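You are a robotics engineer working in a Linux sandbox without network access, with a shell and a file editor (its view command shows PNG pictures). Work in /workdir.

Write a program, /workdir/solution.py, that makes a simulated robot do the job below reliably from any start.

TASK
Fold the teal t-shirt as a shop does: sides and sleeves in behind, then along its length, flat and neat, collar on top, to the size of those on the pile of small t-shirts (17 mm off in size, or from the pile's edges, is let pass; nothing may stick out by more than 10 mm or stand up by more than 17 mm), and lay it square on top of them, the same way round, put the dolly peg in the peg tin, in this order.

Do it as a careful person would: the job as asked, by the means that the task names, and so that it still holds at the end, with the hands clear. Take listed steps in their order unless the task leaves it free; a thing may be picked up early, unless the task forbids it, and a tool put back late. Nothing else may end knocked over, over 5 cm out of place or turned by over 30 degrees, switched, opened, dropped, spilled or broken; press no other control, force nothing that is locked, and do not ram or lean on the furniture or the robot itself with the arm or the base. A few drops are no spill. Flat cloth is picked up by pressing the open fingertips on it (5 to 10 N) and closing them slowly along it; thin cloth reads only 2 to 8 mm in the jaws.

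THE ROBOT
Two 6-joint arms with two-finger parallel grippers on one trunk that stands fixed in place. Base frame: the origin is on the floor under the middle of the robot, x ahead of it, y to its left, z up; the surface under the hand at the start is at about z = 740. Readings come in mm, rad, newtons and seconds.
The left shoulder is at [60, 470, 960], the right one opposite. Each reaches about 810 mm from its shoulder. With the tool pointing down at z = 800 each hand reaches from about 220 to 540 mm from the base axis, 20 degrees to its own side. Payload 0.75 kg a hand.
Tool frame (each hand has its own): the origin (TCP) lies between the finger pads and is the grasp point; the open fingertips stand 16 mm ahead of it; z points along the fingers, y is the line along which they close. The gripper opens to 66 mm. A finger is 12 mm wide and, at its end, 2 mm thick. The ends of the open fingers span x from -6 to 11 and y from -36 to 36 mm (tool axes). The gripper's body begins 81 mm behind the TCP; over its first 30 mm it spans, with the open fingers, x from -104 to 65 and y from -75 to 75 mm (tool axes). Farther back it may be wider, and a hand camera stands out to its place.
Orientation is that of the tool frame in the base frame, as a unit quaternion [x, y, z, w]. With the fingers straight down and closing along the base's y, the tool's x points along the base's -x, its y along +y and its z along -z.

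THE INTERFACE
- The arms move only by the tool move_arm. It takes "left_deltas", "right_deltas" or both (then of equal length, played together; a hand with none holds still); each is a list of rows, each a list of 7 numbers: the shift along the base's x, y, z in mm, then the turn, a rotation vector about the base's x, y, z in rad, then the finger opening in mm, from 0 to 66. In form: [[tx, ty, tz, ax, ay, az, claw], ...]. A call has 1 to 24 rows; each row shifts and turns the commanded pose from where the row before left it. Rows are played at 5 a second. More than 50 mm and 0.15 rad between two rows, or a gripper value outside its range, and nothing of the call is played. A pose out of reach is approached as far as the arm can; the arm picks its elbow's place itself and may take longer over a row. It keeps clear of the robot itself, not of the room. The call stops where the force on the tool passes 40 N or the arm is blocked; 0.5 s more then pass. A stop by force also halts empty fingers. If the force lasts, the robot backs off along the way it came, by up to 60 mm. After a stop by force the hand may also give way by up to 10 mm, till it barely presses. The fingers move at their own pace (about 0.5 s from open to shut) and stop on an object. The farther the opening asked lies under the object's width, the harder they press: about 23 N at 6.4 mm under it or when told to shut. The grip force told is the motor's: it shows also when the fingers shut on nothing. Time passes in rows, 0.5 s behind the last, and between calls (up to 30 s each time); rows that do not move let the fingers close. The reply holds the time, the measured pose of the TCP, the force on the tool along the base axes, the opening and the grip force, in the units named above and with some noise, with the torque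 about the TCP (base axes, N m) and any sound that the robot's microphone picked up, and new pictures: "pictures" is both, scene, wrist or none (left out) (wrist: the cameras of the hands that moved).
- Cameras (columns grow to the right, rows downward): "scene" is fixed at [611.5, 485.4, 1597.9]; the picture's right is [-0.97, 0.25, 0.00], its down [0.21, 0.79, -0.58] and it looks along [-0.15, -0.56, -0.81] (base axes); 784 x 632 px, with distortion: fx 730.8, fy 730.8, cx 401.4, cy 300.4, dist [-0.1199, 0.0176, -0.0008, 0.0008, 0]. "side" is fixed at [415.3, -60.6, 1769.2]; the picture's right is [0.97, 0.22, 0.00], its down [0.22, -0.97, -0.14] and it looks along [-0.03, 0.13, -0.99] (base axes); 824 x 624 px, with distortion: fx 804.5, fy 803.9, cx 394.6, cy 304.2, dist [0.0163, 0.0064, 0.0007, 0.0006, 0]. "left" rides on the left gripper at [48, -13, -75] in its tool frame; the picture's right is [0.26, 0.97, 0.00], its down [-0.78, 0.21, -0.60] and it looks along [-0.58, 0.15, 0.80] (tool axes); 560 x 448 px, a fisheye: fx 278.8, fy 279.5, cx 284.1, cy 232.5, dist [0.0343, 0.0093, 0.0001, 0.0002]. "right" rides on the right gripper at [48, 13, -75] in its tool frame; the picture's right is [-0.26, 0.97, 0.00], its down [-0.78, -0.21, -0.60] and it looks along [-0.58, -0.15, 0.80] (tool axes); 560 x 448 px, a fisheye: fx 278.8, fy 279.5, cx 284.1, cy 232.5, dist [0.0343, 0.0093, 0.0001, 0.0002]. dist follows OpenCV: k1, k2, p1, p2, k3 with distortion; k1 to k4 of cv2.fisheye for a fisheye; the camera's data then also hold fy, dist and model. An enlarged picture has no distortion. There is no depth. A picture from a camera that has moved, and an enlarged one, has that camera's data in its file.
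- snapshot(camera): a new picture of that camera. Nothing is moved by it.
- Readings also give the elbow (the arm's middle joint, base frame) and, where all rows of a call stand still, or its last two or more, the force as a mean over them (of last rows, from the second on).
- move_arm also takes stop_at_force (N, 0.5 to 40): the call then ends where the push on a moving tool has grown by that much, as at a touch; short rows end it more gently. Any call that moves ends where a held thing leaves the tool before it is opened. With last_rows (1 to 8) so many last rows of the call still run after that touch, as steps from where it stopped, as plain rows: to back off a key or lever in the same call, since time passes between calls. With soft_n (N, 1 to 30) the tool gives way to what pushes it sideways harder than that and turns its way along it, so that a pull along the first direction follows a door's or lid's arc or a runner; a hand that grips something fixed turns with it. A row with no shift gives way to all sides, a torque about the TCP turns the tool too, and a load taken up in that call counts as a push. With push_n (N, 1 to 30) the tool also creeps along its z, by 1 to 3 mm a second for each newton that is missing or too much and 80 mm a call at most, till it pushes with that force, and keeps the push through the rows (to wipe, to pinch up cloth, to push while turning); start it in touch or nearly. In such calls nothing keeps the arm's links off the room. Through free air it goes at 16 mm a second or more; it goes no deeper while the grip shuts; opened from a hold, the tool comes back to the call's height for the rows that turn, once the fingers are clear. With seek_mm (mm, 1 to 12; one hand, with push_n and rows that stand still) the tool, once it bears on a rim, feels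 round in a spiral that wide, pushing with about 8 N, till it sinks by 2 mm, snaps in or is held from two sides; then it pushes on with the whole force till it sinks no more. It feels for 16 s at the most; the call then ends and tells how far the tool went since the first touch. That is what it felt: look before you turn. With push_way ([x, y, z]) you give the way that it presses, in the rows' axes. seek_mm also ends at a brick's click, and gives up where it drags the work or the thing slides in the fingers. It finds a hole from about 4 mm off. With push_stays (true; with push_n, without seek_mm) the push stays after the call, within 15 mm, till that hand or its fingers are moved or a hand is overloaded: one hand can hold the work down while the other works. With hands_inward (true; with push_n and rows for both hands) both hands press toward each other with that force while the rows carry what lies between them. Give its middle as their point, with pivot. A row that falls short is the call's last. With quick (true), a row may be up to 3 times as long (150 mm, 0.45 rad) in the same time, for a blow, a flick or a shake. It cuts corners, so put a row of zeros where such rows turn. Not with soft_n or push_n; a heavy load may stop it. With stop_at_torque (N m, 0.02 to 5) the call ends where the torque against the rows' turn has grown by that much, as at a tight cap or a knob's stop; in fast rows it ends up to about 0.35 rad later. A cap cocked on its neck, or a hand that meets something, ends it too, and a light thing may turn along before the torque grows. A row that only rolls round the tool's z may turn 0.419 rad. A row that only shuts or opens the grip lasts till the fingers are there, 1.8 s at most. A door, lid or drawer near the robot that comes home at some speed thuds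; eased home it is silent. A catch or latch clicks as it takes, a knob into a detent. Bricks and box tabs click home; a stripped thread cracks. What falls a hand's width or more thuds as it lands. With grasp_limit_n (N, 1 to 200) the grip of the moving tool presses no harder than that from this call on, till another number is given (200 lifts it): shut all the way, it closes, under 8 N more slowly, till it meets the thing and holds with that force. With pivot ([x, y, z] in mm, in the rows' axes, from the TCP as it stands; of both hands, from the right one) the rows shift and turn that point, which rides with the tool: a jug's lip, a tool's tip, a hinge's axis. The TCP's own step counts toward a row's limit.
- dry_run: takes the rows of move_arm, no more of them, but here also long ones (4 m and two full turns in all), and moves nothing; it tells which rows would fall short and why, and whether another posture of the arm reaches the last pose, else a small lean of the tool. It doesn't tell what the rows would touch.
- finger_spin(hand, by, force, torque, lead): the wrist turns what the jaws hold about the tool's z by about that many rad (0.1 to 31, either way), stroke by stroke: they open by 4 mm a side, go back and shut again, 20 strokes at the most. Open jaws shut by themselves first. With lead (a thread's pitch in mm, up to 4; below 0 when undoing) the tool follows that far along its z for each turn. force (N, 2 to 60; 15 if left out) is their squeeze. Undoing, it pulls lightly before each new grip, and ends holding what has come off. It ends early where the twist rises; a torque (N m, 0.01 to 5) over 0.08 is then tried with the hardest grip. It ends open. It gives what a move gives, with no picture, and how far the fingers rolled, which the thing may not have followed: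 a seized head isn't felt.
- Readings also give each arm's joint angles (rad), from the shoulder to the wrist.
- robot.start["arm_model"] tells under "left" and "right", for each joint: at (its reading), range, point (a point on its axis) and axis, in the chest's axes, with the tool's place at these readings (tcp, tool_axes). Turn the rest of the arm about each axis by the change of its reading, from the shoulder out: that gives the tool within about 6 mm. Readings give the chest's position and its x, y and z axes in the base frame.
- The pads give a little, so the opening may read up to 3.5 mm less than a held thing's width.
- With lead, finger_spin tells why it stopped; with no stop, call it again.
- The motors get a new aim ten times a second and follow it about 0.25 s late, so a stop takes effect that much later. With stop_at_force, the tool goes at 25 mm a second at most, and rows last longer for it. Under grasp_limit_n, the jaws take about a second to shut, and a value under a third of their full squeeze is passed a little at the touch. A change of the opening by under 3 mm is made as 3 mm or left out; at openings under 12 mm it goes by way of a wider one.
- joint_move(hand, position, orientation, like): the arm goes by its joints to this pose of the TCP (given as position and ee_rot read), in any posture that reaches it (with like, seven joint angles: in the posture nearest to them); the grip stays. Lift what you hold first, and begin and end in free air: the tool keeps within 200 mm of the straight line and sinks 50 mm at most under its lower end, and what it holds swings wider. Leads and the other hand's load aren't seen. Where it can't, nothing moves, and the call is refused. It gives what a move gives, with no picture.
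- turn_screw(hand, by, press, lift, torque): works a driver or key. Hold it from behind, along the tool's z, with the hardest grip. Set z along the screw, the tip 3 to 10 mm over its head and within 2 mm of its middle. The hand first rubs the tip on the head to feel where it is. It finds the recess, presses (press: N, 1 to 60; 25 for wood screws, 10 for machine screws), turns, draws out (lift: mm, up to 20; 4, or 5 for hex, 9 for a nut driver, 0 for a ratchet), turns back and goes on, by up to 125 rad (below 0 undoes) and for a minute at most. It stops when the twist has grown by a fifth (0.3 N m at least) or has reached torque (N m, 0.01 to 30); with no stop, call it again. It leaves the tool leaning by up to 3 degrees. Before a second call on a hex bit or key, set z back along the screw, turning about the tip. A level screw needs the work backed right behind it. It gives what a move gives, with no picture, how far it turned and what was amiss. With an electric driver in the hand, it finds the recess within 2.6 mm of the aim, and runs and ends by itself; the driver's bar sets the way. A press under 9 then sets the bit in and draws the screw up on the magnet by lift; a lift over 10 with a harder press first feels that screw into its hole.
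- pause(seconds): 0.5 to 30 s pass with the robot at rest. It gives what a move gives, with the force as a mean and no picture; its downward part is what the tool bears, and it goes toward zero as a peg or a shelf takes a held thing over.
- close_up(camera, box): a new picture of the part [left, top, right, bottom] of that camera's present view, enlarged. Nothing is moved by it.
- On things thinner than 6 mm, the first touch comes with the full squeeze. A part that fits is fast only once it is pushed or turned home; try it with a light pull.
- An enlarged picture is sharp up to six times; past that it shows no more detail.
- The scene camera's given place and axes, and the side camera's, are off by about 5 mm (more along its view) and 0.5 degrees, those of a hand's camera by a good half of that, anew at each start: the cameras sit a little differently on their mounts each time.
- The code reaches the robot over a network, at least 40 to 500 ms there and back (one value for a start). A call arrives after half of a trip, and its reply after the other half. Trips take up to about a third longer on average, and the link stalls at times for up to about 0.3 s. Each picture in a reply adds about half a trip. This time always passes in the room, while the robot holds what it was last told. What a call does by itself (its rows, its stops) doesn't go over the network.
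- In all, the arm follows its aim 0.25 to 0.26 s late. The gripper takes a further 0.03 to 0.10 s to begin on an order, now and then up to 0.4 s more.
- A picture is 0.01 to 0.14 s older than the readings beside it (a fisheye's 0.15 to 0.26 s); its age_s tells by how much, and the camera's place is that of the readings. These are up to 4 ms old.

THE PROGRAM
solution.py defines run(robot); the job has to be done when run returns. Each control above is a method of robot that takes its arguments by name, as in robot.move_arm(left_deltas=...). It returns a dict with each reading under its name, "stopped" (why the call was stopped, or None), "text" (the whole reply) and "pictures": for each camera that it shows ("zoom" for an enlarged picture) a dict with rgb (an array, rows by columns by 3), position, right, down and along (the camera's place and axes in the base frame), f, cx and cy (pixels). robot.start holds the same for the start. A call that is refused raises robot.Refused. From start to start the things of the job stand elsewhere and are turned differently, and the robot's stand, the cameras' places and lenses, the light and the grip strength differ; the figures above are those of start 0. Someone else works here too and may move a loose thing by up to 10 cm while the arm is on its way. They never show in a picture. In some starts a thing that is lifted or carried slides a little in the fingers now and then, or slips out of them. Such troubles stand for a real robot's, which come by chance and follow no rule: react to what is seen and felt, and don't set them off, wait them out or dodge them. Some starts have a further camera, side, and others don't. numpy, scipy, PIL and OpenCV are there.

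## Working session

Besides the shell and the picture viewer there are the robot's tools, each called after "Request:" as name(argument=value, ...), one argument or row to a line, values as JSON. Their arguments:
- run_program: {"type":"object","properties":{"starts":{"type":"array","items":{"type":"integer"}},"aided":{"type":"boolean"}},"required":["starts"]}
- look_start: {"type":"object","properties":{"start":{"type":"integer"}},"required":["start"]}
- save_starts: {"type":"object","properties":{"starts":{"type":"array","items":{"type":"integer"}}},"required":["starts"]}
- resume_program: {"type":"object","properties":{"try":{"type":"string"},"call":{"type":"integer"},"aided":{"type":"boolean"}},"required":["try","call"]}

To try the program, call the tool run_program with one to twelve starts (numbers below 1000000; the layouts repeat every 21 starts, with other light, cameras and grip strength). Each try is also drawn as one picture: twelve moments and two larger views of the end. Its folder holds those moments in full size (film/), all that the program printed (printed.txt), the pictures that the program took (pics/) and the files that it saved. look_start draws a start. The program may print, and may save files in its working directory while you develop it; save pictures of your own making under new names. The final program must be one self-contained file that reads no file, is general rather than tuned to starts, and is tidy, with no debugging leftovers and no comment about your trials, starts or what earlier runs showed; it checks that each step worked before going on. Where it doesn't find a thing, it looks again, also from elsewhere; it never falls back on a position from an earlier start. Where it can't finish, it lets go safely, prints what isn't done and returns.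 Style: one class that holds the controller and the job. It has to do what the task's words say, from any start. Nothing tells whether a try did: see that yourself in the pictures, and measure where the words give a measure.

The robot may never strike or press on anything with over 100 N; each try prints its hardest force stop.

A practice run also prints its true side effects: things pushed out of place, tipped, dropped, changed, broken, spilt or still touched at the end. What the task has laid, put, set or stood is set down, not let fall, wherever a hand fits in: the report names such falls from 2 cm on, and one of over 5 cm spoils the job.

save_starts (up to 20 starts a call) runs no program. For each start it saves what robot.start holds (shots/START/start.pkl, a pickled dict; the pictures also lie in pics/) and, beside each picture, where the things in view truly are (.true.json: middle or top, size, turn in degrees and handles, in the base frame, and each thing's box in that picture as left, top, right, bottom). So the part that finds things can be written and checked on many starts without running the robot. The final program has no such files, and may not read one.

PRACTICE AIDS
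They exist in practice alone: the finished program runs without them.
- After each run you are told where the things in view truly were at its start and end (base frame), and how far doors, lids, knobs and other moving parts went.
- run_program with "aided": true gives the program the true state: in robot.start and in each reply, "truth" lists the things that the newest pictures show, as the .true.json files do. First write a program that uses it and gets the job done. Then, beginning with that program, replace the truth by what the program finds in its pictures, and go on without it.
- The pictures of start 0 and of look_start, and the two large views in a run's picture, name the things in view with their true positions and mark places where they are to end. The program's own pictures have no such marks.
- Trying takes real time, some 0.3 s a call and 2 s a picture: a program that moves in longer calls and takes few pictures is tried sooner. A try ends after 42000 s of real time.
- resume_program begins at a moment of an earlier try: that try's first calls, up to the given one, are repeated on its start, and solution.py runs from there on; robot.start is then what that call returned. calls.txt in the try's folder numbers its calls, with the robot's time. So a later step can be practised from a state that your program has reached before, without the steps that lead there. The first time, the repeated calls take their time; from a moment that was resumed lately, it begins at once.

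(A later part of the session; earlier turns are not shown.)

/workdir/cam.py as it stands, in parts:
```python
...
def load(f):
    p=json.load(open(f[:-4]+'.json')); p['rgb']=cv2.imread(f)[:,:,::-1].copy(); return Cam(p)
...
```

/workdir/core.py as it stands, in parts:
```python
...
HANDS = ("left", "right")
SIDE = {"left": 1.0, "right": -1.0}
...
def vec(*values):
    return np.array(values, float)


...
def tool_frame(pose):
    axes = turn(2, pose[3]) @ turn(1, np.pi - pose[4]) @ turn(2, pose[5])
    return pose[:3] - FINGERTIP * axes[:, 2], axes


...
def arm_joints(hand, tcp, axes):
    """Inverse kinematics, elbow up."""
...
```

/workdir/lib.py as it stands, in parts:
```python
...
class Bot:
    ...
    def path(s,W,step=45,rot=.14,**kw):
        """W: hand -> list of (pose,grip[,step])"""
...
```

```bash
cd /workdir && cat src/d_things.py; cat /tmp/exp_folds.py; cat tools/dryx.py
```

```text
    # ---- Looking

    @staticmethod
    def own(hand, pose):
        """A pose of the right hand, mirrored for the left."""
        return vec(*pose) * (vec(1, -1, 1, -1, 1, -1) if hand == "left" else 1)

    def route(self, goals, grip, height=TABLE + 130):
        """A plan that takes empty hands over the things to these poses, one after the other if they would meet."""
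        plan = {}
        for hand, goal in goals.items():
            up, over = self.arms[hand].pose.copy(), goal.copy()
            up[2], over[2] = max(up[2], height), max(over[2], height)
            plan[hand] = [up, (over, grip), goal]
        for first in (None, *HANDS):
            ways = {h: [self.between(h, plan[h][0], plan[h][1][0], np.clip(2 * t - (h != first), 0, 1) if first else t)
                        for t in np.linspace(0.1, 0.9, 9)] for h in plan}
            if len(plan) < 2 or min(clearance(dict(zip(ways, poses))) for poses in zip(*ways.values())) > 5:
                break
        if first:
            plan = {h: [p[0], p[1], None, p[2]] if h == first else [p[0], None, p[1], p[2]] for h, p in plan.items()}
        return plan

    def travel(self, goals, grip=None):
        """Take empty hands to these poses, and the other hand out of their way. Returns whether they got there."""
        goals = dict(goals)
        for hand in HANDS:
            if hand not in goals and (self.arms[hand].pose[1] * SIDE[hand] < 400 or self.arms[hand].pose[2] < 1000):
                goals[hand] = self.own(hand, REST)
        for _ in range(2):
            if not goals or self.move(self.route(goals, grip)):
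                for hand in goals:
                    self.learn(hand)
                return True
            for hand in goals:
                self.retreat(hand)
        return False

    def retreat(self, hand):
        """After a move that was cut short, bring an empty hand back to its rest by its joints."""
        if self.tip(hand)[2] < TABLE + 120:
            self.move({hand: [self.arms[hand].pose + raised(90)]})
        tcp, axes = tool_frame(self.own(hand, REST))
        with suppress(self.robot.Refused):
            self.reply = self.robot.joint_move(hand=hand, position=tcp.tolist(), like=self.robot.start[hand + "_joint angles"],
                                               orientation=Rotation.from_matrix(axes).as_quat().tolist())
            self.take_stock(hand, [self.own(hand, REST)])

    def look_from(self, goals):
        self.travel(goals, 66)
        return [self.view(hand) for hand in goals]

    def look_at(self, hand, point, distance, aside=0.0):
        """A view of a point, with the fingers aimed at it from a distance; None if it is too far off."""
        heading = outward(hand, point) + aside
        for tilt in np.arange(0.1, 1.0, 0.05):
            pose = vec(*(point + distance * vec(*(-np.sin(tilt) * way(heading)), np.cos(tilt))), heading, tilt, 0)
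            if reachable(hand, pose, 0.6):
                return self.look_from({hand: pose})[0]
        return None

    def survey(self):
        """Look the table over, calibrate, and find the table's edges and the things on it."""
        self.travel({}, 66)
        views = [self.view(name) for name in self.robot.start["pictures"] if name not in HANDS]
        for pose in (WIDE, ACROSS, OVER):
            views += self.look_from({hand: self.own(hand, pose) for hand in HANDS})
        self.calibrate(views)
        for hand, names in (("left", ("tin", "peg")), ("right", ("peg", "tin", "pile"))):
            for name in names:
                if name in self.things:
                    point = vec(*self.things[name][:2], THINGS[name].z)
                    views += [self.look_at(hand, point, *how) for how in CLOSE_LOOKS[name]]
        views = [view for view in views if view]
        self.calibrate(views)
        cloth = cloth_map(views[:8])
        if cloth is None:
            raise Unfinished("the teal t-shirt is not in sight")
        self.cloth = cloth
        self.room = table_room(views, self.keep_out() < 0)
        for name in THINGS:
            if name not in self.things:
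                self.locate(name)

    def nearer_hand(self, point):
        return min(HANDS, key=lambda hand: norm(point[:2] - SHOULDER[hand][:2]))

    def sight(self, name, views):
        """Take a thing's place from the views, if they show it. Returns whether they show all of it."""
        found = [s for view in views if view for s in sightings(view, name) if sample(self.room, s.at[None, :2])[0] > -20]
        if not found:
            return False
        best = max(found, key=lambda s: (s.whole, s.seen[1].mean()))
        at = best.at
        if best.whole:
            at = least_squares(lambda at: sighting_error(best, name, at), at, x_scale=(10, 10, 0.1)).x
        before = self.things.get(name, at)[2]
        self.things[name] = vec(*at[:2], before + wrap(at[2] - before, np.pi))
        return best.whole

    def locate(self, name, hand=None):
        """Look at a thing from close by; where it is not where it was, search the table for it."""
        distance, searches = CLOSE_LOOKS[name][-1][0], [OVER, WIDE, ACROSS]
        for attempt in range(12):
            before = self.things.get(name)
            if before is not None:
                point = vec(*before[:2], THINGS[name].z)
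                eye = hand if hand and attempt < 6 else self.nearer_hand(point)
                view = self.look_at(eye, point, distance + 30 * (attempt // 3), (0, 0.6, -0.6)[attempt % 3])
                if self.sight(name, [view]) and norm(self.things[name][:2] - before[:2]) < 35:
                    return self.things[name]
            if self.things.get(name) is before:
                self.sight(name, self.look_from({h: self.own(h, searches[attempt % 3]) for h in HANDS}))
        raise Unfinished(f"the {name} cannot be found")

    # ---- The tin and the peg

    def keep_out(self, without=None):
        """Distance of each cell from the other things on the table."""
        taken = self.cloth.mask.copy() if self.cloth else np.zeros(GRID.shape[:2], bool)
        for name, at in self.things.items():
            if name != without:
                taken |= draw(cv2.convexHull(np.float32(place(THINGS[name].skin, at)[:, :2]))[:, 0])
        return -depth_in(taken)

    def free_places(self, name, room, toward, pull):
        """Places (x, y, turn) where the thing stands on the table, best first: with most room, and near a point."""
        spots = GRID[::10, ::10].reshape(-1, 2)
        spots = spots[np.min([norm(spots - SHOULDER[hand][:2]) for hand in HANDS], axis=0) < 800]
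        room, skin = np.minimum(room, self.keep_out(name) - 35), THINGS[name].skin[:16, :2]
        places, scores = [], []
        for angle in np.arange(12) * np.pi / 12:
            points = spots[:, None] + place(skin, vec(0, 0, angle))
            stands = sample(self.room, points).min(1) > 10
            places.append(np.c_[spots, np.full(len(spots), angle)][stands])
            scores.append((np.minimum(sample(room, points).min(1), 60) - pull * norm(spots - toward))[stands])
        best = np.vstack(places)[np.argsort(-np.concatenate(scores))[:1500]]
        return [at + vec(0, 0, half) for at in best for half in (0, np.pi)]

    def carrying(self, name, start, goals, hands=HANDS):
        """How one hand can take the thing at start and set it down level at the first goal that allows it."""
        grasps = []
        for hand in hands:
            for x, y, z, along, penalty in GRASPS[name]:
                for heading, skew, tilt in product(along + vec(0, np.pi), (0, -0.25, 0.25), np.arange(0, 0.85, 0.1)):
                    grasp = Bag(hand=hand, tip=vec(x, y, TABLE + z), heading=heading, tilt=tilt)
                    grasp.take = holding(grasp, start, skew)
                    if grasp.take is not None:
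                        grasp.cost = penalty + tilt + 3 * abs(skew) + 0.3 * abs(grasp.take[3] - outward(hand, grasp.take))
                        grasps.append(grasp)
        grasps.sort(key=lambda grasp: grasp.cost)
        for goal in goals:
            for grasp in grasps:
                grasp.put, grasp.goal = holding(grasp, goal), goal
                if grasp.put is not None:
                    return grasp
        return None

    def carry(self, name, grasp, rise=0.0):
        """Take the thing and set it down rise above the table. Returns whether it was held all the way."""
        hand, (low, high) = grasp.hand, GRIPPED[name]
        take, put = (pose + raised(self.arms[hand].floor - TABLE - 2) for pose in (grasp.take, grasp.put))
        self.travel({hand: take + raised(45)}, 36)
        if not (self.move({hand: [take, (None, 0)]}, step=15) and low < self.gap(hand) < high):
            self.let_go(hand, take[2])
            return False
        self.homes.setdefault(name, self.things[name])
        held = unplace(place(THINGS[name].skin, self.things[name])[:, :2], take[[0, 1, 3]])
        swept = np.vstack([place(held, pose[[0, 1, 3]]) for pose in np.linspace(take, put, 25)[1:]])
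        lift = raised(14 if sample(self.keep_out(name), swept).min() > 5 else 70 if rise else 110)
        if not (self.move({hand: [take + lift, put + lift]}, step=35) and self.gap(hand) > low):
            self.things[name] = vec(*self.tip(hand)[:2], self.things[name][2] + self.arms[hand].pose[3] - take[3])
            self.let_go(hand, take[2] + rise)
            return False
        self.things[name] = grasp.goal
        self.let_go(hand, put[2] + rise)
        return True

    def let_go(self, hand, z):
        """Lower what the hand may still hold to the height z, open, and rise."""
        pose = self.arms[hand].pose.copy()
        if self.gap(hand) > 0.7:
            pose[2] = z
            self.move({hand: [pose]}, step=12)
        self.move({hand: [(None, min(self.gap(hand) + 13, 40)), pose + raised(65)]}, step=25)

    def bring(self, name, goals, rise=0.0):
        """One try at bringing the thing to one of the goals; if no hand can, to where both hands reach it."""
        at = self.locate(name)
        grasp = self.carrying(name, at, goals)
        if grasp is None:
            relays = self.free_places(name, self.room, vec(370, 0), 0.25)[:300]
            grasp, rise = self.carrying(name, at, (relay for relay in relays if self.carrying(name, relay, goals[:20]))), 0.0
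        if grasp is None:
            raise Unfinished(f"the {name} is out of reach")
        if grasp.hand != self.nearer_hand(at):
            grasp = self.carrying(name, self.locate(name, grasp.hand), [grasp.goal], [grasp.hand])
        return grasp is not None and self.carry(name, grasp, rise)

    def clear_away(self, name):
        """Set the thing aside if it lies where the shirt is to be folded."""
        away = -depth_in(draw(place(WORK_AREA, self.bench)) | self.way_to_pile())
        goals = self.free_places(name, np.minimum(away, 2 * self.room), vec(560, 400), 0.06)
        goals = goals[next((i for i, at in enumerate(goals) if self.carrying(name, at, [at])), 0):][:300]
        enough = min(0, sample(away, place(THINGS[name].skin, goals[-1])).min()) - 12
        for _ in range(7):
            if sample(away, place(THINGS[name].skin, self.things[name])).min() > enough:
                return
            self.bring(name, goals)
            self.locate(name)
        raise Unfinished(f"the {name} could not be set aside")

    def way_to_pile(self):
        """The cells over which the heap and the pile travel to the bench."""
        ends = np.vstack([self.cloth.outline, place(FOLDED * 1.3, self.things["pile"]), place(STRIP, self.bench)])
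        return draw(cv2.convexHull(np.float32(ends))[:, 0])

    def put_tin_back(self):
        """Bring the tin back to where it stood; a little nearer if that is at the end of the arm's reach."""
        if "tin" not in self.homes:
            return
        home = self.homes["tin"]
        toward = SHOULDER[self.nearer_hand(home)][:2] - home[:2]
        home = home + vec(*(unit(toward) * np.clip(norm(toward) - 675, 0, 20)), 0)
        for _ in range(7):
            at = self.locate("tin")
            if norm(at[:2] - home[:2]) < 20 and abs(wrap(at[2] - home[2])) < 0.3:
                return
            self.bring("tin", [home + vec(0, 0, skew) for skew in (0, -0.2, 0.2)])
        raise Unfinished("the tin could not be put back")

    def peg_in_tin(self):
        """Whether the peg is seen on the tin's floor."""
        hand = self.nearer_hand(self.things["tin"])
        floor = draw(place(rounded_box(144, 94, 15, (0,)), self.locate("tin", hand)))
        view = self.view(hand)
        return (from_above(view, view.masks.peg & view.free, TABLE + 10)[floor] > 0.5).sum() * CELL ** 2 > 450

    def put_peg_in_tin(self):
        for _ in range(7):
            if self.peg_in_tin():
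                return
            tin = self.things["tin"]
            self.bring("peg", [vec(*place(vec(0, aside), tin), tin[2] + skew + half) for aside, skew in BERTHS
                               for half in (0, np.pi)], 5)
        raise Unfinished("the peg is not in the tin")

import sys; sys.path.insert(0,'/workdir')
from exp import *
class Y(X):
    def fold_over(s,bites,crease,inward,landing):
        H,part,stroke,sink,small=s.how.pop(0); say('HOW',H,part,stroke,sink,small)
        if small:
            for b in bites.values(): b.depth-=5; b.opening-=10
        if not s.pinch(bites): return False
        tracks={}
        for h,b in bites.items():
            R=(crease-b.mapped)@inward; last=np.pi-np.arcsin(min(H/(s.ARCH*R),.8)); say(h,'R',R)
            tracks[h]=[vec(*(b.held+inward*R*(1-np.cos(a))),s.ARCH*R*np.sin(a)+landing[h]*min(a/1.5,1)) for a in np.arange(1,7)*last/6]
        if not s.lead(tracks,step=30): return False
        plan={}
        for h in bites:
            p=s.arms[h].pose; goal=p
            for k in np.arange(stroke,0,-5):
                tip=p[:3]+vec(*(k*inward),-sink); o=next(pose_options(h,tip,*p[3:5]),None)
                if o: goal=o.pose; break
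            say(h,'stroke',k); plan[h]=[(None,part),goal,goal+raised(50)]
        s.move(plan,step=20)
        return True
    def fold_side(s,at,hand,half,landing):
        side,other=SIDE[hand],HANDS[hand=='left']
        bites={hand:s.edge_bite(at,side*1.4,(180,360)),other:s.edge_bite(at,side*1.9,(-50,60))}
        line=s.cloth.outline
        for h,d,out in((hand,28,1.85),(other,-10,1.7)):
            i=norm(line-bites[h].point).argmin(); bites[h]=s.bite(line[(i+int(side*d/CELL))%len(line)],at[2]+side*out)
        return s.fold_over(bites,place(vec(0,side*half),at),-side*way(at[2]+np.pi/2),{hand:s.LOW+landing,other:s.LOW+4})
AIR=(24,40,30,0,0); RUB=(0,11,42,0,0)
def foldend(F,fit,pile,rest):
    local=unplace(F.cloth.outline,fit.at); near=local[abs(local[:,0]-fit.low[0]-25)<6,1]; edge={'left':near.max(),'right':near.min()}
    bites={h:F.bite(place(vec(fit.low[0]+2,edge[h]-SIDE[h]*F.IN),fit.at),fit.at[2]+np.pi,depth=15,opening=44,thickness=22,tilt=.6) for h in HANDS}
    F.pinch(bites)
    held={h:unplace(b.held,fit.at) for h,b in bites.items()}; drop=fit.high[0]-np.mean([p[0] for p in held.values()])
    F.lead({h:[place(vec(x+f,y,z),fit.at) for f,z in((0,35),(.45*drop,.8*drop),(.3*drop,drop+30))] for h,(x,y) in held.items()},step=35)
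    tracks={h:[place(vec(x+f,-y,rest+z),pile) for f,z in((drop+10,drop+30),(drop+10,drop-5),(30,36),(0,14))] for h,(x,y) in held.items()}
    F.lead({h:t[:1] for h,t in tracks.items()},0,35); zoom(F,'over',mid(F,-100)); zoom(F,'over',mid(F,-100),cam='side')
    F.lead({h:t[1:] for h,t in tracks.items()},step=22)
    F.release({h:vec(0,0) for h in HANDS})
def job(F):
    F.how=[[RUB,RUB,AIR],[AIR,AIR,AIR]][RUN%2]; F.IN=(25,14)[RUN%2]
    fit=F.checked(True,SHIRT,vec(278,0,0)); at=fit.at
    for hand,shape,landing in(('left',HALF_DONE,6),('right',STRIP,14)):
        fit=F.checked(F.fold_side(at,hand,HALF_FOLDED+(17,12)[RUN%2],landing),shape,at); at=fit.at
    zoom(F,hand,vec(470,0,750),230)
    fit=F.checked(F.fold_hem(fit),FOLDED,vec(*place(vec(fit.high[0]-110,0),at),at[2]))
    zoom(F,'hem',vec(580,0,750),150)
    pile=vec(400,0,np.pi); foldend(F,fit,pile,0); fit=F.checked(True,FOLDED,pile); zoom(F,'end',vec(400,0,750),150)
def run(robot): relaunch(robot,Y,job,'015_start22',142)
"dry run of a resumed experiment: dryx.py run n variants..."
from fake import *
run,n=sys.argv[1],int(sys.argv[2])
import exp,solution
log=pickle.load(open(f'runs/{run}/log.pkl','rb')); last=next(x for x in log[::-1] if x['n']<=n and 'left_position' in x)
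st=pickle.load(open('shots/0/start.pkl','rb')); m=pickle.load(open(sorted(f for f in glob.glob(f'runs/{run}/m*.pkl') if int(f[-7:-4])<=n)[-1],'rb')); m.depth=depth_in(m.mask)
os.makedirs('/tmp/fk',exist_ok=True); os.chdir('/tmp/fk'); open('out.txt','w')
X=exp.X
def las(s): s.look_from({h:s.own(h,ACROSS) for h in HANDS}); s.cloth=getattr(s,"fake",m); return s.cloth
X.look_at_shirt=las; X.look_on_pile=lambda s:m; X.note=lambda s,t,f:None; X.edge_shift=lambda s,v,b:vec(0,0); X.view=lambda s,n,p=None:None
def cloth_of(poly):
    k=draw(poly); return Bag(mask=k,area=k.sum()*4,centre=GRID[k].mean(0),outline=outline(k),depth=depth_in(k),duck=np.zeros((0,2)),hidden=0,views=[])
def chk(s,d,shape,at): s.fake=cloth_of(place(shape,at)); return lie(s.look_at_shirt(),shape,at)
X.checked=chk; X.learn=lambda s,h:None
solution.zoom=lambda F,t,*a,**k:dev.say('ZOOM',t); solution.eye=lambda *a:None
for v in sys.argv[3:]:
    solution.RUN=int(v); dev.say('VARIANT',v); solution.run(Fake({**st,**last,'pictures':st['pictures']}))
```

```bash
cd /workdir && cat src/b_vision.py src/b_wshirt.py
```

```text
def project(view, points):
    """Pixels of points in a view; far outside the picture where the camera cannot see them."""
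    p = (points - view.position) @ view.axes
    r = np.hypot(p[..., 0], p[..., 1]) + 1e-9
    k = view.dist
    if view.fisheye:
        t = np.arctan2(r, p[..., 2])
        flat = p[..., :2] * (t * (1 + t * t * (k[0] + t * t * (k[1] + t * t * (k[2] + t * t * k[3])))) / r)[..., None]
        hidden = t > 2.0
    else:
        flat = p[..., :2] / np.maximum(p[..., 2:], 1e-3)
        x, y = flat[..., 0], flat[..., 1]
        s = np.minimum(x * x + y * y, 2.0)
        flat = flat * (1 + s * (k[0] + s * (k[1] + s * k[4])))[..., None] + np.stack(
            [2 * k[2] * x * y + k[3] * (s + 2 * x * x), k[2] * (s + 2 * y * y) + 2 * k[3] * x * y], -1)
        hidden = s > 1.5
    return np.where(hidden[..., None], -1e4, flat * view.focal + view.centre)


def ground(view, pixels, z):
    """Where the rays through some pixels meet the height z."""
    m = (np.asarray(pixels, float).reshape(-1, 1, 2) - view.centre) / view.focal
    undo = cv2.fisheye.undistortPoints if view.fisheye else cv2.undistortPoints
    rays = np.c_[undo(m, np.eye(3), view.dist)[:, 0], np.ones(len(m))] @ view.axes.T
    return (view.position + rays * ((z - view.position[2]) / np.minimum(rays[:, 2], -1e-3))[:, None])[:, :2]


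def from_above(view, image, z, grid=GRID):
    """An image of a view, drawn on the grid at the height z."""
    uv = project(view, np.dstack([grid, np.full(grid.shape[:2], z)])).astype(np.float32)
    return cv2.remap(image.astype(np.float32), uv[..., 0], uv[..., 1], cv2.INTER_LINEAR)


def cells(points):
    """Grid (column, row) of table points."""
    return ((np.asarray(points)[..., :2] - GRID[0, 0]) / CELL)[..., ::-1]


def sample(image, points):
    at = np.moveaxis(cells(points)[..., ::-1], -1, 0)
    return ndimage.map_coordinates(np.asarray(image, np.float32), at, order=1, mode="nearest")


def draw(polygon):
    mask = np.zeros(GRID.shape[:2], np.uint8)
    return cv2.fillPoly(mask, [np.int32(cells(polygon) * 16)], 1, shift=4) > 0


def depth_in(mask):
    """Distance to the mask's border, positive inside."""
    inside, outside = (cv2.distanceTransform(np.uint8(m), cv2.DIST_L2, 5) for m in (mask, ~mask))
    return CELL * np.where(mask, inside - 0.5, 0.5 - outside)


def largest(mask):
    count, labels, stats, _ = cv2.connectedComponentsWithStats(np.uint8(mask), connectivity=4)
    return labels == 1 + stats[1:, cv2.CC_STAT_AREA].argmax() if count > 1 else mask


def outline(mask):
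    """The border of a mask as table points, counterclockwise, one for each cell's length."""
    line = max(cv2.findContours(np.uint8(mask), cv2.RETR_EXTERNAL, cv2.CHAIN_APPROX_NONE)[0], key=len)[:, 0]
    line = ndimage.gaussian_filter1d(line[:, ::-1] * CELL + GRID[0, 0], 1.0, axis=0, mode="wrap")
    line = line if cv2.contourArea(np.float32(line), True) > 0 else line[::-1]
    run = np.r_[0, np.cumsum(norm(np.diff(line, axis=0)))]
    return np.stack([np.interp(np.arange(0, run[-1], CELL), run, c) for c in line.T], -1)


def border(polygon):
    ends = zip(polygon, np.roll(polygon, -1, axis=0))
    return np.vstack([np.linspace(a, b, int(norm(b - a) / 6), endpoint=False) for a, b in ends])


def settle(depth, points, at):
    """The place near at where the points lie best on a mask's border, given the depth in that mask."""
    return least_squares(lambda at: sample(depth, place(points, at)), at, loss="soft_l1", f_scale=2,
                         x_scale=(1, 1, 0.01), max_nfev=60).x


def colour_masks(rgb, white):
    """Which pixels show what, by their colour against the table's."""
    light = cv2.GaussianBlur(rgb, (0, 0), 0.7).astype(np.float32) / np.float32(white)
    hue, sat, val = cv2.split(cv2.cvtColor(light, cv2.COLOR_RGB2HSV))
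    level = np.percentile(val, 97)
    return Bag(
        teal=(hue > 150) & (hue < 215) & (sat > 0.27) & (val > 0.04 * level),
        tin=((hue < 14) | (hue > 340)) & (sat > 0.42) & (val > 0.1 * level),
        pile=(hue > 14) & (hue < 34) & (sat > 0.45) & (val > 0.25 * level),
        peg=(hue > 22) & (hue < 52) & (sat > 0.2) & (val > 0.3 * level),
        duck=(hue > 38) & (hue < 75) & (sat > 0.35) & (val > 0.25 * level),
        table=(sat < 0.16) & (val > 0.62 * level),
        dark=(sat < 0.45) & (val < 0.3 * level), val=val / level)


def mirrored(half):
    """A whole outline from its left half."""
    half = np.array(half, float)
    return np.vstack([half, half[::-1] * vec(1, -1)])


def rounded_box(length, width, radius, heights):
    ring = [vec(length / 2 - radius, width / 2 - radius) * np.sign(way(a)) + radius * way(a)
            for a in np.arange(0.01, 6.28, np.pi / 8)]
    return np.array([[*p, TABLE + z] for z in heights for p in ring])


# The solid things: points on their skin (long side along x), and the height of their middle.
PILE_TOP = TABLE + 62
FOLDED = mirrored([(97, 0), (101, 32), (108, 50), (89, 89), (-10, 89), (-98, 83), (-106, 72), (-109, 0)])
NECKLINE = vec(100, 0) - vec(57, 55) * way(np.linspace(-1.1, 1.1, 15))
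THINGS = {
    "tin": Bag(skin=np.vstack([rounded_box(149, 99, 19, (6, 49)), rounded_box(140, 90, 15, (1,))]), z=TABLE + 25),
    "peg": Bag(skin=np.vstack([rounded_box(107, 15, 6, (7,)), rounded_box(100, 8, 3, (1, 14))]), z=TABLE + 7),
    "pile": Bag(skin=np.array([[*p, z] for p in FOLDED for z in (PILE_TOP - 11, PILE_TOP - 4)]), z=PILE_TOP - 8)}
SPOKES = np.array([way(a) for a in np.arange(6) * np.pi / 6])


def extent(pixels):
    """Middle and half width of a blob along each spoke."""
    along = pixels @ SPOKES.T
    return np.array([along.max(0) + along.min(0), along.max(0) - along.min(0)]) / 2


def sightings(view, name):
    """The blobs of a view that could be the thing, each with its rough place and whether it is wholly seen."""
    thing, found = THINGS[name], []
    count, labels, stats, _ = cv2.connectedComponentsWithStats(np.uint8(getattr(view.masks, name)))
    for label in 1 + np.flatnonzero(stats[1:, cv2.CC_STAT_AREA] > 40):
        blob = np.uint8(labels == label)
        ring = cv2.dilate(blob, np.ones((7, 7))) > blob
        hull = cv2.convexHull(cv2.findNonZero(blob))[:, 0].astype(float)
        spots = ground(view, hull, thing.z)
        if spots[:, 0].min() < 120 or abs(spots).max() > 960 or blob.sum() < 0.45 * cv2.contourArea(np.float32(hull)):
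            continue
        centre = vec(*cv2.minAreaRect(np.float32(spots))[0])
        seen = extent(hull) + [[0], [0.5]]
        turns = np.arange(0, 2 * np.pi if name == "pile" else np.pi, 0.05)
        misfit = [abs(extent(project(view, place(thing.skin, vec(*centre, a))))[1] - seen[1]).mean() for a in turns]
        whole = view.free[ring].all() and view.masks.dark[ring].mean() < 0.3
        if min(misfit) < 1 + (0.13 if whole or name == "peg" else 0.3) * seen[1].mean():
            found.append(Bag(view=view, seen=seen, whole=whole, at=vec(*centre, turns[np.argmin(misfit)])))
    return found


def sighting_error(sighting, name, at):
    model = extent(project(sighting.view, place(THINGS[name].skin, at)))
    return ((model - sighting.seen) * [[0.6], [0.25]]).ravel()


def agreeing(found, within):
    """The biggest group of sightings that tell the same place."""
    groups = [[b for b in found if norm(a.at[:2] - b.at[:2]) < within] for a in found]
    return max(groups, key=lambda g: len({id(s.view) for s in g}), default=[])


def sharpness(view):
    """How well a view shows each cell of the table: better from near and from straight above."""
    ray = np.dstack([GRID, np.full(GRID.shape[:2], TABLE)]) - view.position
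    return ray[..., 2] ** 2 / (ray * ray).sum(-1) ** 2


def table_room(views, used):
    """Each cell's distance from the table's edges: long straight steps in brightness around the used cells."""
    inside = GRID[used].mean(0)
    slope, total = 0, 1e-12
    for view in views:
        m = view.masks
        plain = view.free & (cv2.dilate(np.uint8(m.teal | m.tin | m.duck), np.ones((5, 5))) == 0)
        weight = cv2.erode(np.uint8(from_above(view, plain, TABLE) > 0.99), np.ones((9, 9))) * sharpness(view)
        shade = cv2.GaussianBlur(np.log(from_above(view, m.val, TABLE) + 0.15), (0, 0), 1.5)
        slope = slope + np.dstack(np.gradient(shade)) * weight[..., None]
        total = total + weight
    slope = slope / total[..., None]
    steep = (norm(slope) > 0.006) & (GRID[..., 0] > 200)
    points, slope = GRID[steep] - inside, slope[steep]

    def edge(angle):
        square = -slope @ way(angle) > 0.9 * norm(slope)
        reach = np.int32(np.clip(points[square] @ way(angle) / CELL, 0, 599))
        length = CELL * np.bincount(reach, np.minimum(norm(slope[square]) / 0.015, 1), 600)
        length[:int(((GRID[used] - inside) @ way(angle)).max() / CELL) - 10] = 0
        strong = np.flatnonzero(length > max(260, 0.5 * length.max()))
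        return length.max(), (strong[0] + length[strong[0]:strong[0] + 8].argmax()) * CELL if len(strong) else 2000

    skew = max(np.radians(np.arange(-60, 60, 0.7)), key=lambda a: edge(a + np.pi)[0] + edge(a + np.pi / 2)[0])
    rooms = [edge(skew + a)[1] - (GRID - inside) @ way(skew + a) for a in np.arange(4) * np.pi / 2]
    return np.minimum(np.min(rooms, axis=0), GRID[..., 0] - 200)


def cloth_map(views, z=TABLE + 4):
    """The shirt from above: the cells that every view which sees them shows as cloth."""
    cloth, seen = np.ones(GRID.shape[:2], np.float32), np.zeros(GRID.shape[:2], bool)
    duck = np.zeros(GRID.shape[:2], np.float32)
    for view in views:
        m = view.masks
        teal = m.teal & view.free
        whole = ndimage.binary_fill_holes(teal)
        count, labels = cv2.connectedComponents(np.uint8(m.duck & view.free))
        for label in np.unique(labels[cv2.dilate(np.uint8(teal), np.ones((5, 5))) > 0])[1:]:
            blob = np.uint8(labels == label)
            if teal[cv2.dilate(blob, np.ones((7, 7))) > cv2.dilate(blob, np.ones((3, 3)))].mean() > 0.4:
                whole |= cv2.dilate(blob, np.ones((3, 3))) > 0
        whole = ndimage.binary_fill_holes(whole)
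        sees = from_above(view, view.free & (whole | ~m.dark), z) > 0.99
        cloth = np.where(sees, np.minimum(cloth, from_above(view, cv2.GaussianBlur(np.float32(whole), (0, 0), 0.6), z)), cloth)
        duck = np.maximum(duck, from_above(view, m.duck & whole, z))
        seen |= sees
    mask = largest(cv2.morphologyEx(np.uint8(seen & (cloth > 0.5)), cv2.MORPH_OPEN, np.ones((3, 3))) > 0)
    area = mask.sum() * CELL ** 2
    if area < 6000:
        return None
    mask = ndimage.binary_fill_holes(mask)
    rim = cv2.dilate(np.uint8(mask), np.ones((5, 5))) > mask
    return Bag(mask=mask, area=area, centre=GRID[mask].mean(0), outline=outline(mask), depth=depth_in(mask),
               duck=GRID[mask & (duck > 0.5)], hidden=1 - seen[rim].mean(), views=views)


# The shirt in its own frame: the origin in the middle of the hem, x toward the collar.
HALF_WIDTH, LENGTH, HALF_FOLDED = 156.0, 428.0, 91.0
SIDE_OUT = [(0, 0), (0, HALF_WIDTH), (245, HALF_WIDTH), (226, 182), (298, 234), (385, 135), (LENGTH, 48), (LENGTH - 9, 0)]
SIDE_IN = [(0, 0), (0, HALF_FOLDED), (406, HALF_FOLDED), (LENGTH, 48), (LENGTH - 9, 0)]
SHIRT, STRIP = mirrored(SIDE_OUT), mirrored(SIDE_IN)
HALF_DONE = np.vstack([SIDE_IN, SHIRT[len(SIDE_OUT):]])


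def corners(cloth, radius=28):
    """The outline's convex corners, each with the way it points and how sharp it is (0 straight, 0.5 square)."""
    disc = np.array([r * way(a) for r in np.linspace(0.3, 1, 4) * radius for a in np.arange(24) * np.pi / 12])
    covered = sample(cloth.mask, cloth.outline[:, None] + disc)
    sharp = 1 - 2 * covered.mean(1)
    peaks = np.flatnonzero((sharp == ndimage.maximum_filter1d(sharp, 21, mode="wrap")) & (sharp > 0.12))
    return [Bag(index=i, point=cloth.outline[i], out=-unit(covered[i] @ disc), sharp=sharp[i]) for i in peaks]


def edges(cloth):
    """The stretches of the outline from corner to corner, counterclockwise, the most like the hem first."""
    found = []
    for first, second in permutations(corners(cloth), 2):
        span = second.point - first.point
        line = np.roll(cloth.outline, -first.index, axis=0) - first.point
        end = (second.index - first.index) % len(line)
        bulge = abs(line[:end] @ left_of(unit(span))).max()
        steps = np.array([20, 45, 70])
        sides = np.vstack([line[-steps], line[(end + steps) % len(line)] - span])
        slants = wrap(bearing(sides) - bearing(span) - np.pi / 2)
        doubt = ((norm(span) - 303) / 28) ** 2 + (bulge / 24) ** 2 + np.log1p((slants / 0.45) ** 2).sum() / 1.5
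        found.append(Bag(ends=(first, second), length=norm(span), bulge=bulge, doubt=doubt,
                         frame=vec(*(first.point + span / 2), bearing(span) + np.pi / 2)))
    return sorted(found, key=lambda edge: edge.doubt)


def lie(cloth, shape, at):
    """How the cloth lies against a shape: the shape's place, their overlap, and the cloth's bounds in that frame."""
    at = settle(cloth.depth, border(shape), at)
    mask, local = draw(place(shape, at)), unplace(cloth.outline, at)
    return Bag(at=at, overlap=(mask & cloth.mask).sum() / (mask | cloth.mask).sum(), low=local.min(0), high=local.max(0))


# The pile is pushed with the open fingertips, on its folded end or a long side, along an arc that an axle
# ahead of its middle follows. A push: its way off the collar's, and where the fingertips are in that frame.
PUSHES = [Bag(hand=hand, face=face, tip=vec(-behind, -45 * np.sign(curve) * tight), axle=30 if tight else 65, curve=curve)
          for hand in HANDS for face, behind in ((0, 118), (np.pi / 2, 99), (-np.pi / 2, 99))
          for curve in (0, 1 / 450, -1 / 450, 1 / 240, -1 / 240, 1 / 160, -1 / 160, 1 / 130, -1 / 130)
          for tight in [abs(curve) > 1 / 150]]
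# How the pushing hand may lean, forward and sideways. Upright, it would touch a shirt that lies on the pile.
LEANS = [vec(forward, aside) for forward in (0.3, 0.15, 0.03) for aside in (0, 0.2, -0.2)]


def pushed(places, push, length):
    """Where the pile ends after a push of this length from each of the places."""
    start, bend = places[:, 2] + push.face, push.curve * length
    shift = push.axle * (way(start) - way(start + bend)) + length * np.sinc(bend / 2 / np.pi) * way(start + bend / 2)
    return places + np.c_[shift, np.full(len(places), bend)]


def pushing_tips(places, push, back=0.0):
    return place_all([push.tip - vec(back, 0)], places + vec(0, 0, push.face))[:, 0]


def push_pose(hand, tip, heading, loaded, bend):
    """A pose in reach with the fingertips at tip, side by side across a heading; or None."""
    home = outward(hand, tip)
    for lean in LEANS[:3] if loaded else LEANS:
        aside = bearing(lean)
        pose = vec(*tip, home + wrap(heading - home) + aside, norm(lean), aside) + raised(28 * abs(lean[1]))
        if reachable(hand, pose, bend):
            return pose
    return None


@cache
def push_reach(loaded):
    """Where a hand can push, by distance from its shoulder and by heading off the arm's own."""
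    return np.array([[push_pose("right", SHOULDER["right"] + vec(reach, 0, TABLE - 952), heading, loaded, 0.45) is not None
                      for heading in np.arange(0, 3.2, 0.07)] for reach in range(0, 720, 8)])


def plan_pushes(start, space, room, miss, loaded):
    """The cheapest pushes, each with its length, that bring the pile where miss is least.

    space and room tell each cell's distance from other things and from the table's edges.
    """
    rim = FOLDED[1::2] * 1.04
    free = np.float32(np.minimum(*(distance - min(least, sample(distance, place(rim, start)).min() - 8)
                                   for distance, least in ((room, -5), (space, 18)))))

    def possible(places, push):
        headings, tips = places[:, 2] + push.face, pushing_tips(places, push)
        index = [norm(tips - SHOULDER[push.hand][:2]) / 8, abs(wrap(headings - outward(push.hand, tips))) / 0.07]
        return (ndimage.map_coordinates(push_reach(loaded), index, order=0) & (tips[:, 0] > 275 + 20 * np.cos(headings))
                & (sample(free, place_all(rim, places)).min(1) > 0) & (sample(space, pushing_tips(places, push, 25)) > 55))

    places, costs, plans, seen = start[None], np.zeros(1), [[]], []
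    best = Bag(cost=miss(places)[0], plan=[])
    for _ in range(6):
        grown = [np.zeros((0, 7))]
        for number, push in enumerate(PUSHES):
            alive = np.flatnonzero(possible(places, push))
            setting = costs + 150 + 2 * np.maximum(norm(pushing_tips(places, push) - SHOULDER[push.hand][:2]) - 520, 0)
            for length in range(20, 281, 20):
                ends = pushed(places[alive], push, length)
                fine = possible(ends, push)
                alive = alive[fine]
                price = setting[alive] + length * (1 + 9000 * push.curve ** 2)
                grown.append(np.c_[ends[fine], price, alive, np.tile([number, length], (len(alive), 1))])
        grown = np.vstack(grown)
        totals = grown[:, 3] + miss(grown[:, :3])
        grown = grown[np.argsort(totals)]
        cells_met = np.c_[grown[:, :2] / 25, wrap(grown[:, 2]) / 0.17].round() @ (1e4, 1e2, 1)
        firsts = np.sort(np.unique(cells_met, return_index=True)[1])
        ways = [plans[int(parent)] + [(PUSHES[int(number)], length)] for parent, number, length in grown[firsts, 4:]]
        if ways and totals.min() < best.cost:
            best = Bag(cost=totals.min(), plan=ways[0])
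        kept = np.flatnonzero(~np.isin(cells_met[firsts], seen) & (grown[firsts, 3] + 170 < best.cost))[:1500]
        if not len(kept):
            break
        seen = np.r_[seen, cells_met[firsts[kept]]]
        places, costs, plans = grown[firsts[kept], :3], grown[firsts[kept], 3], [ways[i] for i in kept]
    return best.plan


def laying_miss(places, margin=0.0):
    """By how much both hands fall short of laying the folded shirt on the pile at each of these places."""
    miss = 200 * np.maximum(abs(wrap(places[:, 2] - np.pi)) - 1.1 + margin / 200, 0)
    for hand in HANDS:
        tips = place_all([(-115, -75 * SIDE[hand]), (80, -75 * SIDE[hand])], places)
        miss += np.maximum(norm(tips - SHOULDER[hand][:2]) - (745, 700) + margin, 0).sum(1)
        miss += np.maximum(280 + margin - tips[:, 1, 0], 0)
    return miss
```

```bash
cd /workdir && cat > /tmp/q5.py <<'EOF'
import sys; sys.path.insert(0,'/workdir')
from core import *
import pickle
np.set_printoptions(precision=2,suppress=True,linewidth=200)
st=pickle.load(open('shots/0/start.pkl','rb'))
for h in HANDS: print(h,[j['range'] for j in st['arm_model'][h]['joints']] if 'joints' in st['arm_model'][h] else st['arm_model'][h])
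for py in (140,100,60,0):
  for h in HANDS:
    s=SIDE[h]
    for T in(.88,1.0,1.15):
      out=[]
      for skew in (.3,.15,0,-.15,-.3):
        q=[arm_joints(h,*tool_frame(vec(462,py+s*(89-i),744+z,-s*(np.pi/2-skew),T,s*1.57))) for i,z in((-20,25),(26,25),(26,2))]
        out.append(f"{skew:5.2f}: b{q[2][2]:.2f} q3 {q[2][3]:.2f} q4 {q[2][4]:.2f} q5 {q[0][5]:.2f},{q[2][5]:.2f}")
      print(py,h[0],T,' | '.join(out))
EOF
python /tmp/q5.py | cut -c1-330
```

```text
left {'at': [0.93148, 0.42638, 0.0, 1.27741, 0.00209, 1.45176, 0.92852], 'range': [[-3.05433, 3.05433], [-1.81514, 1.22173], [0.0, 0.0], [0.03491, 3.10669], [-3.05433, 3.05433], [-1.8326, 2.19911], [-3.05433, 3.05433]], 'point': [[60.0, 470.0, -48.1], [60.0, 470.0, 0.0], [60.0, 470.0, 0.0], [166.4, 326.9, 248.5], [284.7, 167.9, 
right {'at': [0.88209, 0.17488, 0.0, 1.3275, 0.00087, 1.65283, 0.88157], 'range': [[-3.05433, 3.05433], [-1.81514, 1.22173], [0.0, 0.0], [0.03491, 3.10669], [-3.05433, 3.05433], [-1.8326, 2.19911], [-3.05433, 3.05433]], 'point': [[60.0, -470.0, -48.0], [60.0, -470.0, 0.0], [60.0, -470.0, 0.0], [130.4, -384.4, 285.1], [257.2, -23
140 l 0.88  0.30: b1.80 q3 -1.74 q4 0.70 q5 -2.21,-2.17 |  0.15: b1.71 q3 -1.51 q4 0.78 q5 -2.28,-2.26 |  0.00: b1.60 q3 -1.32 q4 0.88 q5 -2.33,-2.33 | -0.15: b1.49 q3 -1.16 q4 0.99 q5 -2.36,-2.37 | -0.30: b1.36 q3 -1.04 q4 1.11 q5 -2.37,-2.39
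140 l 1.0  0.30: b1.81 q3 -1.86 q4 0.84 q5 -2.06,-2.02 |  0.15: b1.71 q3 -1.62 q4 0.90 q5 -2.15,-2.12 |  0.00: b1.60 q3 -1.42 q4 0.98 q5 -2.22,-2.21 | -0.15: b1.47 q3 -1.26 q4 1.08 q5 -2.27,-2.27 | -0.30: b1.34 q3 -1.12 q4 1.20 q5 -2.30,-2.32
140 l 1.15  0.30: b1.81 q3 -1.95 q4 1.01 q5 -1.93,-1.89 |  0.15: b1.70 q3 -1.72 q4 1.05 q5 -2.03,-2.00 |  0.00: b1.58 q3 -1.52 q4 1.12 q5 -2.11,-2.09 | -0.15: b1.44 q3 -1.35 q4 1.21 q5 -2.18,-2.18 | -0.30: b1.29 q3 -1.21 q4 1.32 q5 -2.23,-2.24
140 r 0.88  0.30: b1.01 q3 1.33 q4 0.34 q5 2.87,3.10 |  0.15: b0.92 q3 1.22 q4 0.50 q5 2.92,3.11 |  0.00: b0.79 q3 1.11 q4 0.67 q5 2.95,3.11 | -0.15: b0.61 q3 1.02 q4 0.86 q5 2.96,3.13 | -0.30: b0.28 q3 0.92 q4 1.09 q5 2.98,-3.09
140 r 1.0  0.30: b1.08 q3 1.85 q4 0.39 q5 2.45,2.58 |  0.15: b0.98 q3 1.58 q4 0.53 q5 2.61,2.75 |  0.00: b0.85 q3 1.38 q4 0.69 q5 2.71,2.85 | -0.15: b0.66 q3 1.22 q4 0.86 q5 2.78,2.94 | -0.30: b0.34 q3 1.09 q4 1.07 q5 2.85,3.05
140 r 1.15  0.30: b1.12 q3 2.23 q4 0.54 q5 2.15,2.21 |  0.15: b1.03 q3 1.91 q4 0.64 q5 2.33,2.42 |  0.00: b0.88 q3 1.65 q4 0.76 q5 2.48,2.59 | -0.15: b0.68 q3 1.45 q4 0.91 q5 2.60,2.73 | -0.30: b0.34 q3 1.28 q4 1.10 q5 2.71,2.91
100 l 0.88  0.30: b1.74 q3 -1.80 q4 0.65 q5 -2.24,-2.21 |  0.15: b1.65 q3 -1.56 q4 0.74 q5 -2.32,-2.31 |  0.00: b1.55 q3 -1.36 q4 0.84 q5 -2.38,-2.38 | -0.15: b1.44 q3 -1.20 q4 0.95 q5 -2.41,-2.43 | -0.30: b1.31 q3 -1.07 q4 1.08 q5 -2.42,-2.46
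100 l 1.0  0.30: b1.76 q3 -1.94 q4 0.79 q5 -2.08,-2.04 |  0.15: b1.67 q3 -1.69 q4 0.85 q5 -2.17,-2.16 |  0.00: b1.55 q3 -1.48 q4 0.94 q5 -2.25,-2.25 | -0.15: b1.43 q3 -1.31 q4 1.04 q5 -2.31,-2.32 | -0.30: b1.29 q3 -1.16 q4 1.16 q5 -2.35,-2.37
100 l 1.15  0.30: b1.76 q3 -2.04 q4 0.97 q5 -1.94,-1.91 |  0.15: b1.66 q3 -1.80 q4 1.01 q5 -2.04,-2.02 |  0.00: b1.54 q3 -1.59 q4 1.08 q5 -2.13,-2.12 | -0.15: b1.40 q3 -1.41 q4 1.17 q5 -2.21,-2.21 | -0.30: b1.25 q3 -1.26 q4 1.28 q5 -2.27,-2.29
100 r 0.88  0.30: b1.19 q3 1.58 q4 0.37 q5 2.67,2.81 |  0.15: b1.11 q3 1.38 q4 0.52 q5 2.76,2.88 |  0.00: b0.99 q3 1.23 q4 0.67 q5 2.80,2.92 | -0.15: b0.84 q3 1.11 q4 0.84 q5 2.83,2.95 | -0.30: b0.64 q3 1.01 q4 1.02 q5 2.85,2.98
100 r 1.0  0.30: b1.25 q3 1.98 q4 0.46 q5 2.33,2.40 |  0.15: b1.16 q3 1.69 q4 0.58 q5 2.48,2.57 |  0.00: b1.04 q3 1.47 q4 0.72 q5 2.59,2.68 | -0.15: b0.88 q3 1.30 q4 0.87 q5 2.66,2.77 | -0.30: b0.66 q3 1.17 q4 1.05 q5 2.72,2.85
100 r 1.15  0.30: b1.28 q3 2.26 q4 0.63 q5 2.09,2.12 |  0.15: b1.19 q3 1.96 q4 0.71 q5 2.25,2.30 |  0.00: b1.06 q3 1.71 q4 0.82 q5 2.38,2.46 | -0.15: b0.89 q3 1.50 q4 0.95 q5 2.49,2.59 | -0.30: b0.65 q3 1.34 q4 1.11 q5 2.59,2.71
60 l 0.88  0.30: b1.67 q3 -1.83 q4 0.60 q5 -2.28,-2.27 |  0.15: b1.58 q3 -1.58 q4 0.69 q5 -2.37,-2.38 |  0.00: b1.48 q3 -1.38 q4 0.80 q5 -2.43,-2.45 | -0.15: b1.36 q3 -1.22 q4 0.92 q5 -2.47,-2.50 | -0.30: b1.23 q3 -1.09 q4 1.05 q5 -2.49,-2.53
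60 l 1.0  0.30: b1.69 q3 -2.00 q4 0.73 q5 -2.10,-2.08 |  0.15: b1.60 q3 -1.74 q4 0.80 q5 -2.21,-2.20 |  0.00: b1.49 q3 -1.52 q4 0.89 q5 -2.29,-2.30 | -0.15: b1.36 q3 -1.34 q4 1.00 q5 -2.35,-2.38 | -0.30: b1.22 q3 -1.19 q4 1.13 q5 -2.40,-2.43
60 l 1.15  0.30: b1.70 q3 -2.12 q4 0.92 q5 -1.95,-1.93 |  0.15: b1.60 q3 -1.87 q4 0.96 q5 -2.06,-2.05 |  0.00: b1.48 q3 -1.65 q4 1.03 q5 -2.16,-2.16 | -0.15: b1.34 q3 -1.46 q4 1.12 q5 -2.24,-2.26 | -0.30: b1.18 q3 -1.31 q4 1.24 q5 -2.31,-2.34
60 r 0.88  0.30: b1.34 q3 1.73 q4 0.42 q5 2.52,2.60 |  0.15: b1.26 q3 1.49 q4 0.55 q5 2.62,2.71 |  0.00: b1.15 q3 1.31 q4 0.69 q5 2.68,2.77 | -0.15: b1.02 q3 1.17 q4 0.84 q5 2.71,2.81 | -0.30: b0.85 q3 1.06 q4 1.01 q5 2.73,2.83
60 r 1.0  0.30: b1.39 q3 2.04 q4 0.53 q5 2.25,2.28 |  0.15: b1.30 q3 1.75 q4 0.64 q5 2.39,2.44 |  0.00: b1.19 q3 1.53 q4 0.76 q5 2.49,2.55 | -0.15: b1.04 q3 1.35 q4 0.90 q5 2.56,2.64 | -0.30: b0.86 q3 1.20 q4 1.05 q5 2.62,2.71
60 r 1.15  0.30: b1.42 q3 2.25 q4 0.71 q5 2.04,2.05 |  0.15: b1.32 q3 1.97 q4 0.78 q5 2.18,2.21 |  0.00: b1.20 q3 1.73 q4 0.87 q5 2.31,2.36 | -0.15: b1.04 q3 1.52 q4 0.99 q5 2.41,2.48 | -0.30: b0.84 q3 1.36 q4 1.13 q5 2.50,2.59
0 l 0.88  0.30: b1.53 q3 -1.83 q4 0.51 q5 -2.38,-2.39 |  0.15: b1.44 q3 -1.57 q4 0.62 q5 -2.48,-2.51 |  0.00: b1.34 q3 -1.38 q4 0.74 q5 -2.54,-2.59 | -0.15: b1.22 q3 -1.22 q4 0.87 q5 -2.58,-2.63 | -0.30: b1.07 q3 -1.09 q4 1.02 q5 -2.60,-2.66
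0 l 1.0  0.30: b1.56 q3 -2.05 q4 0.64 q5 -2.16,-2.16 |  0.15: b1.47 q3 -1.78 q4 0.72 q5 -2.28,-2.30 |  0.00: b1.36 q3 -1.55 q4 0.82 q5 -2.37,-2.41 | -0.15: b1.23 q3 -1.36 q4 0.95 q5 -2.44,-2.49 | -0.30: b1.07 q3 -1.22 q4 1.08 q5 -2.49,-2.55
0 l 1.15  0.30: b1.58 q3 -2.20 q4 0.82 q5 -1.99,-1.98 |  0.15: b1.48 q3 -1.94 q4 0.88 q5 -2.11,-2.12 |  0.00: b1.36 q3 -1.71 q4 0.96 q5 -2.22,-2.24 | -0.15: b1.22 q3 -1.51 q4 1.06 q5 -2.32,-2.35 | -0.30: b1.05 q3 -1.35 q4 1.18 q5 -2.39,-2.45
0 r 0.88  0.30: b1.53 q3 1.83 q4 0.51 q5 2.38,2.39 |  0.15: b1.44 q3 1.57 q4 0.62 q5 2.48,2.51 |  0.00: b1.34 q3 1.38 q4 0.74 q5 2.54,2.59 | -0.15: b1.22 q3 1.22 q4 0.87 q5 2.58,2.63 | -0.30: b1.07 q3 1.09 q4 1.02 q5 2.60,2.66
0 r 1.0  0.30: b1.56 q3 2.05 q4 0.64 q5 2.16,2.16 |  0.15: b1.47 q3 1.78 q4 0.72 q5 2.28,2.30 |  0.00: b1.36 q3 1.55 q4 0.82 q5 2.37,2.41 | -0.15: b1.23 q3 1.36 q4 0.95 q5 2.44,2.49 | -0.30: b1.07 q3 1.22 q4 1.08 q5 2.49,2.55
0 r 1.15  0.30: b1.58 q3 2.20 q4 0.82 q5 1.99,1.98 |  0.15: b1.48 q3 1.94 q4 0.88 q5 2.11,2.12 |  0.00: b1.36 q3 1.71 q4 0.96 q5 2.22,2.24 | -0.15: b1.22 q3 1.51 q4 1.06 q5 2.32,2.35 | -0.30: b1.05 q3 1.35 q4 1.18 q5 2.39,2.45
```

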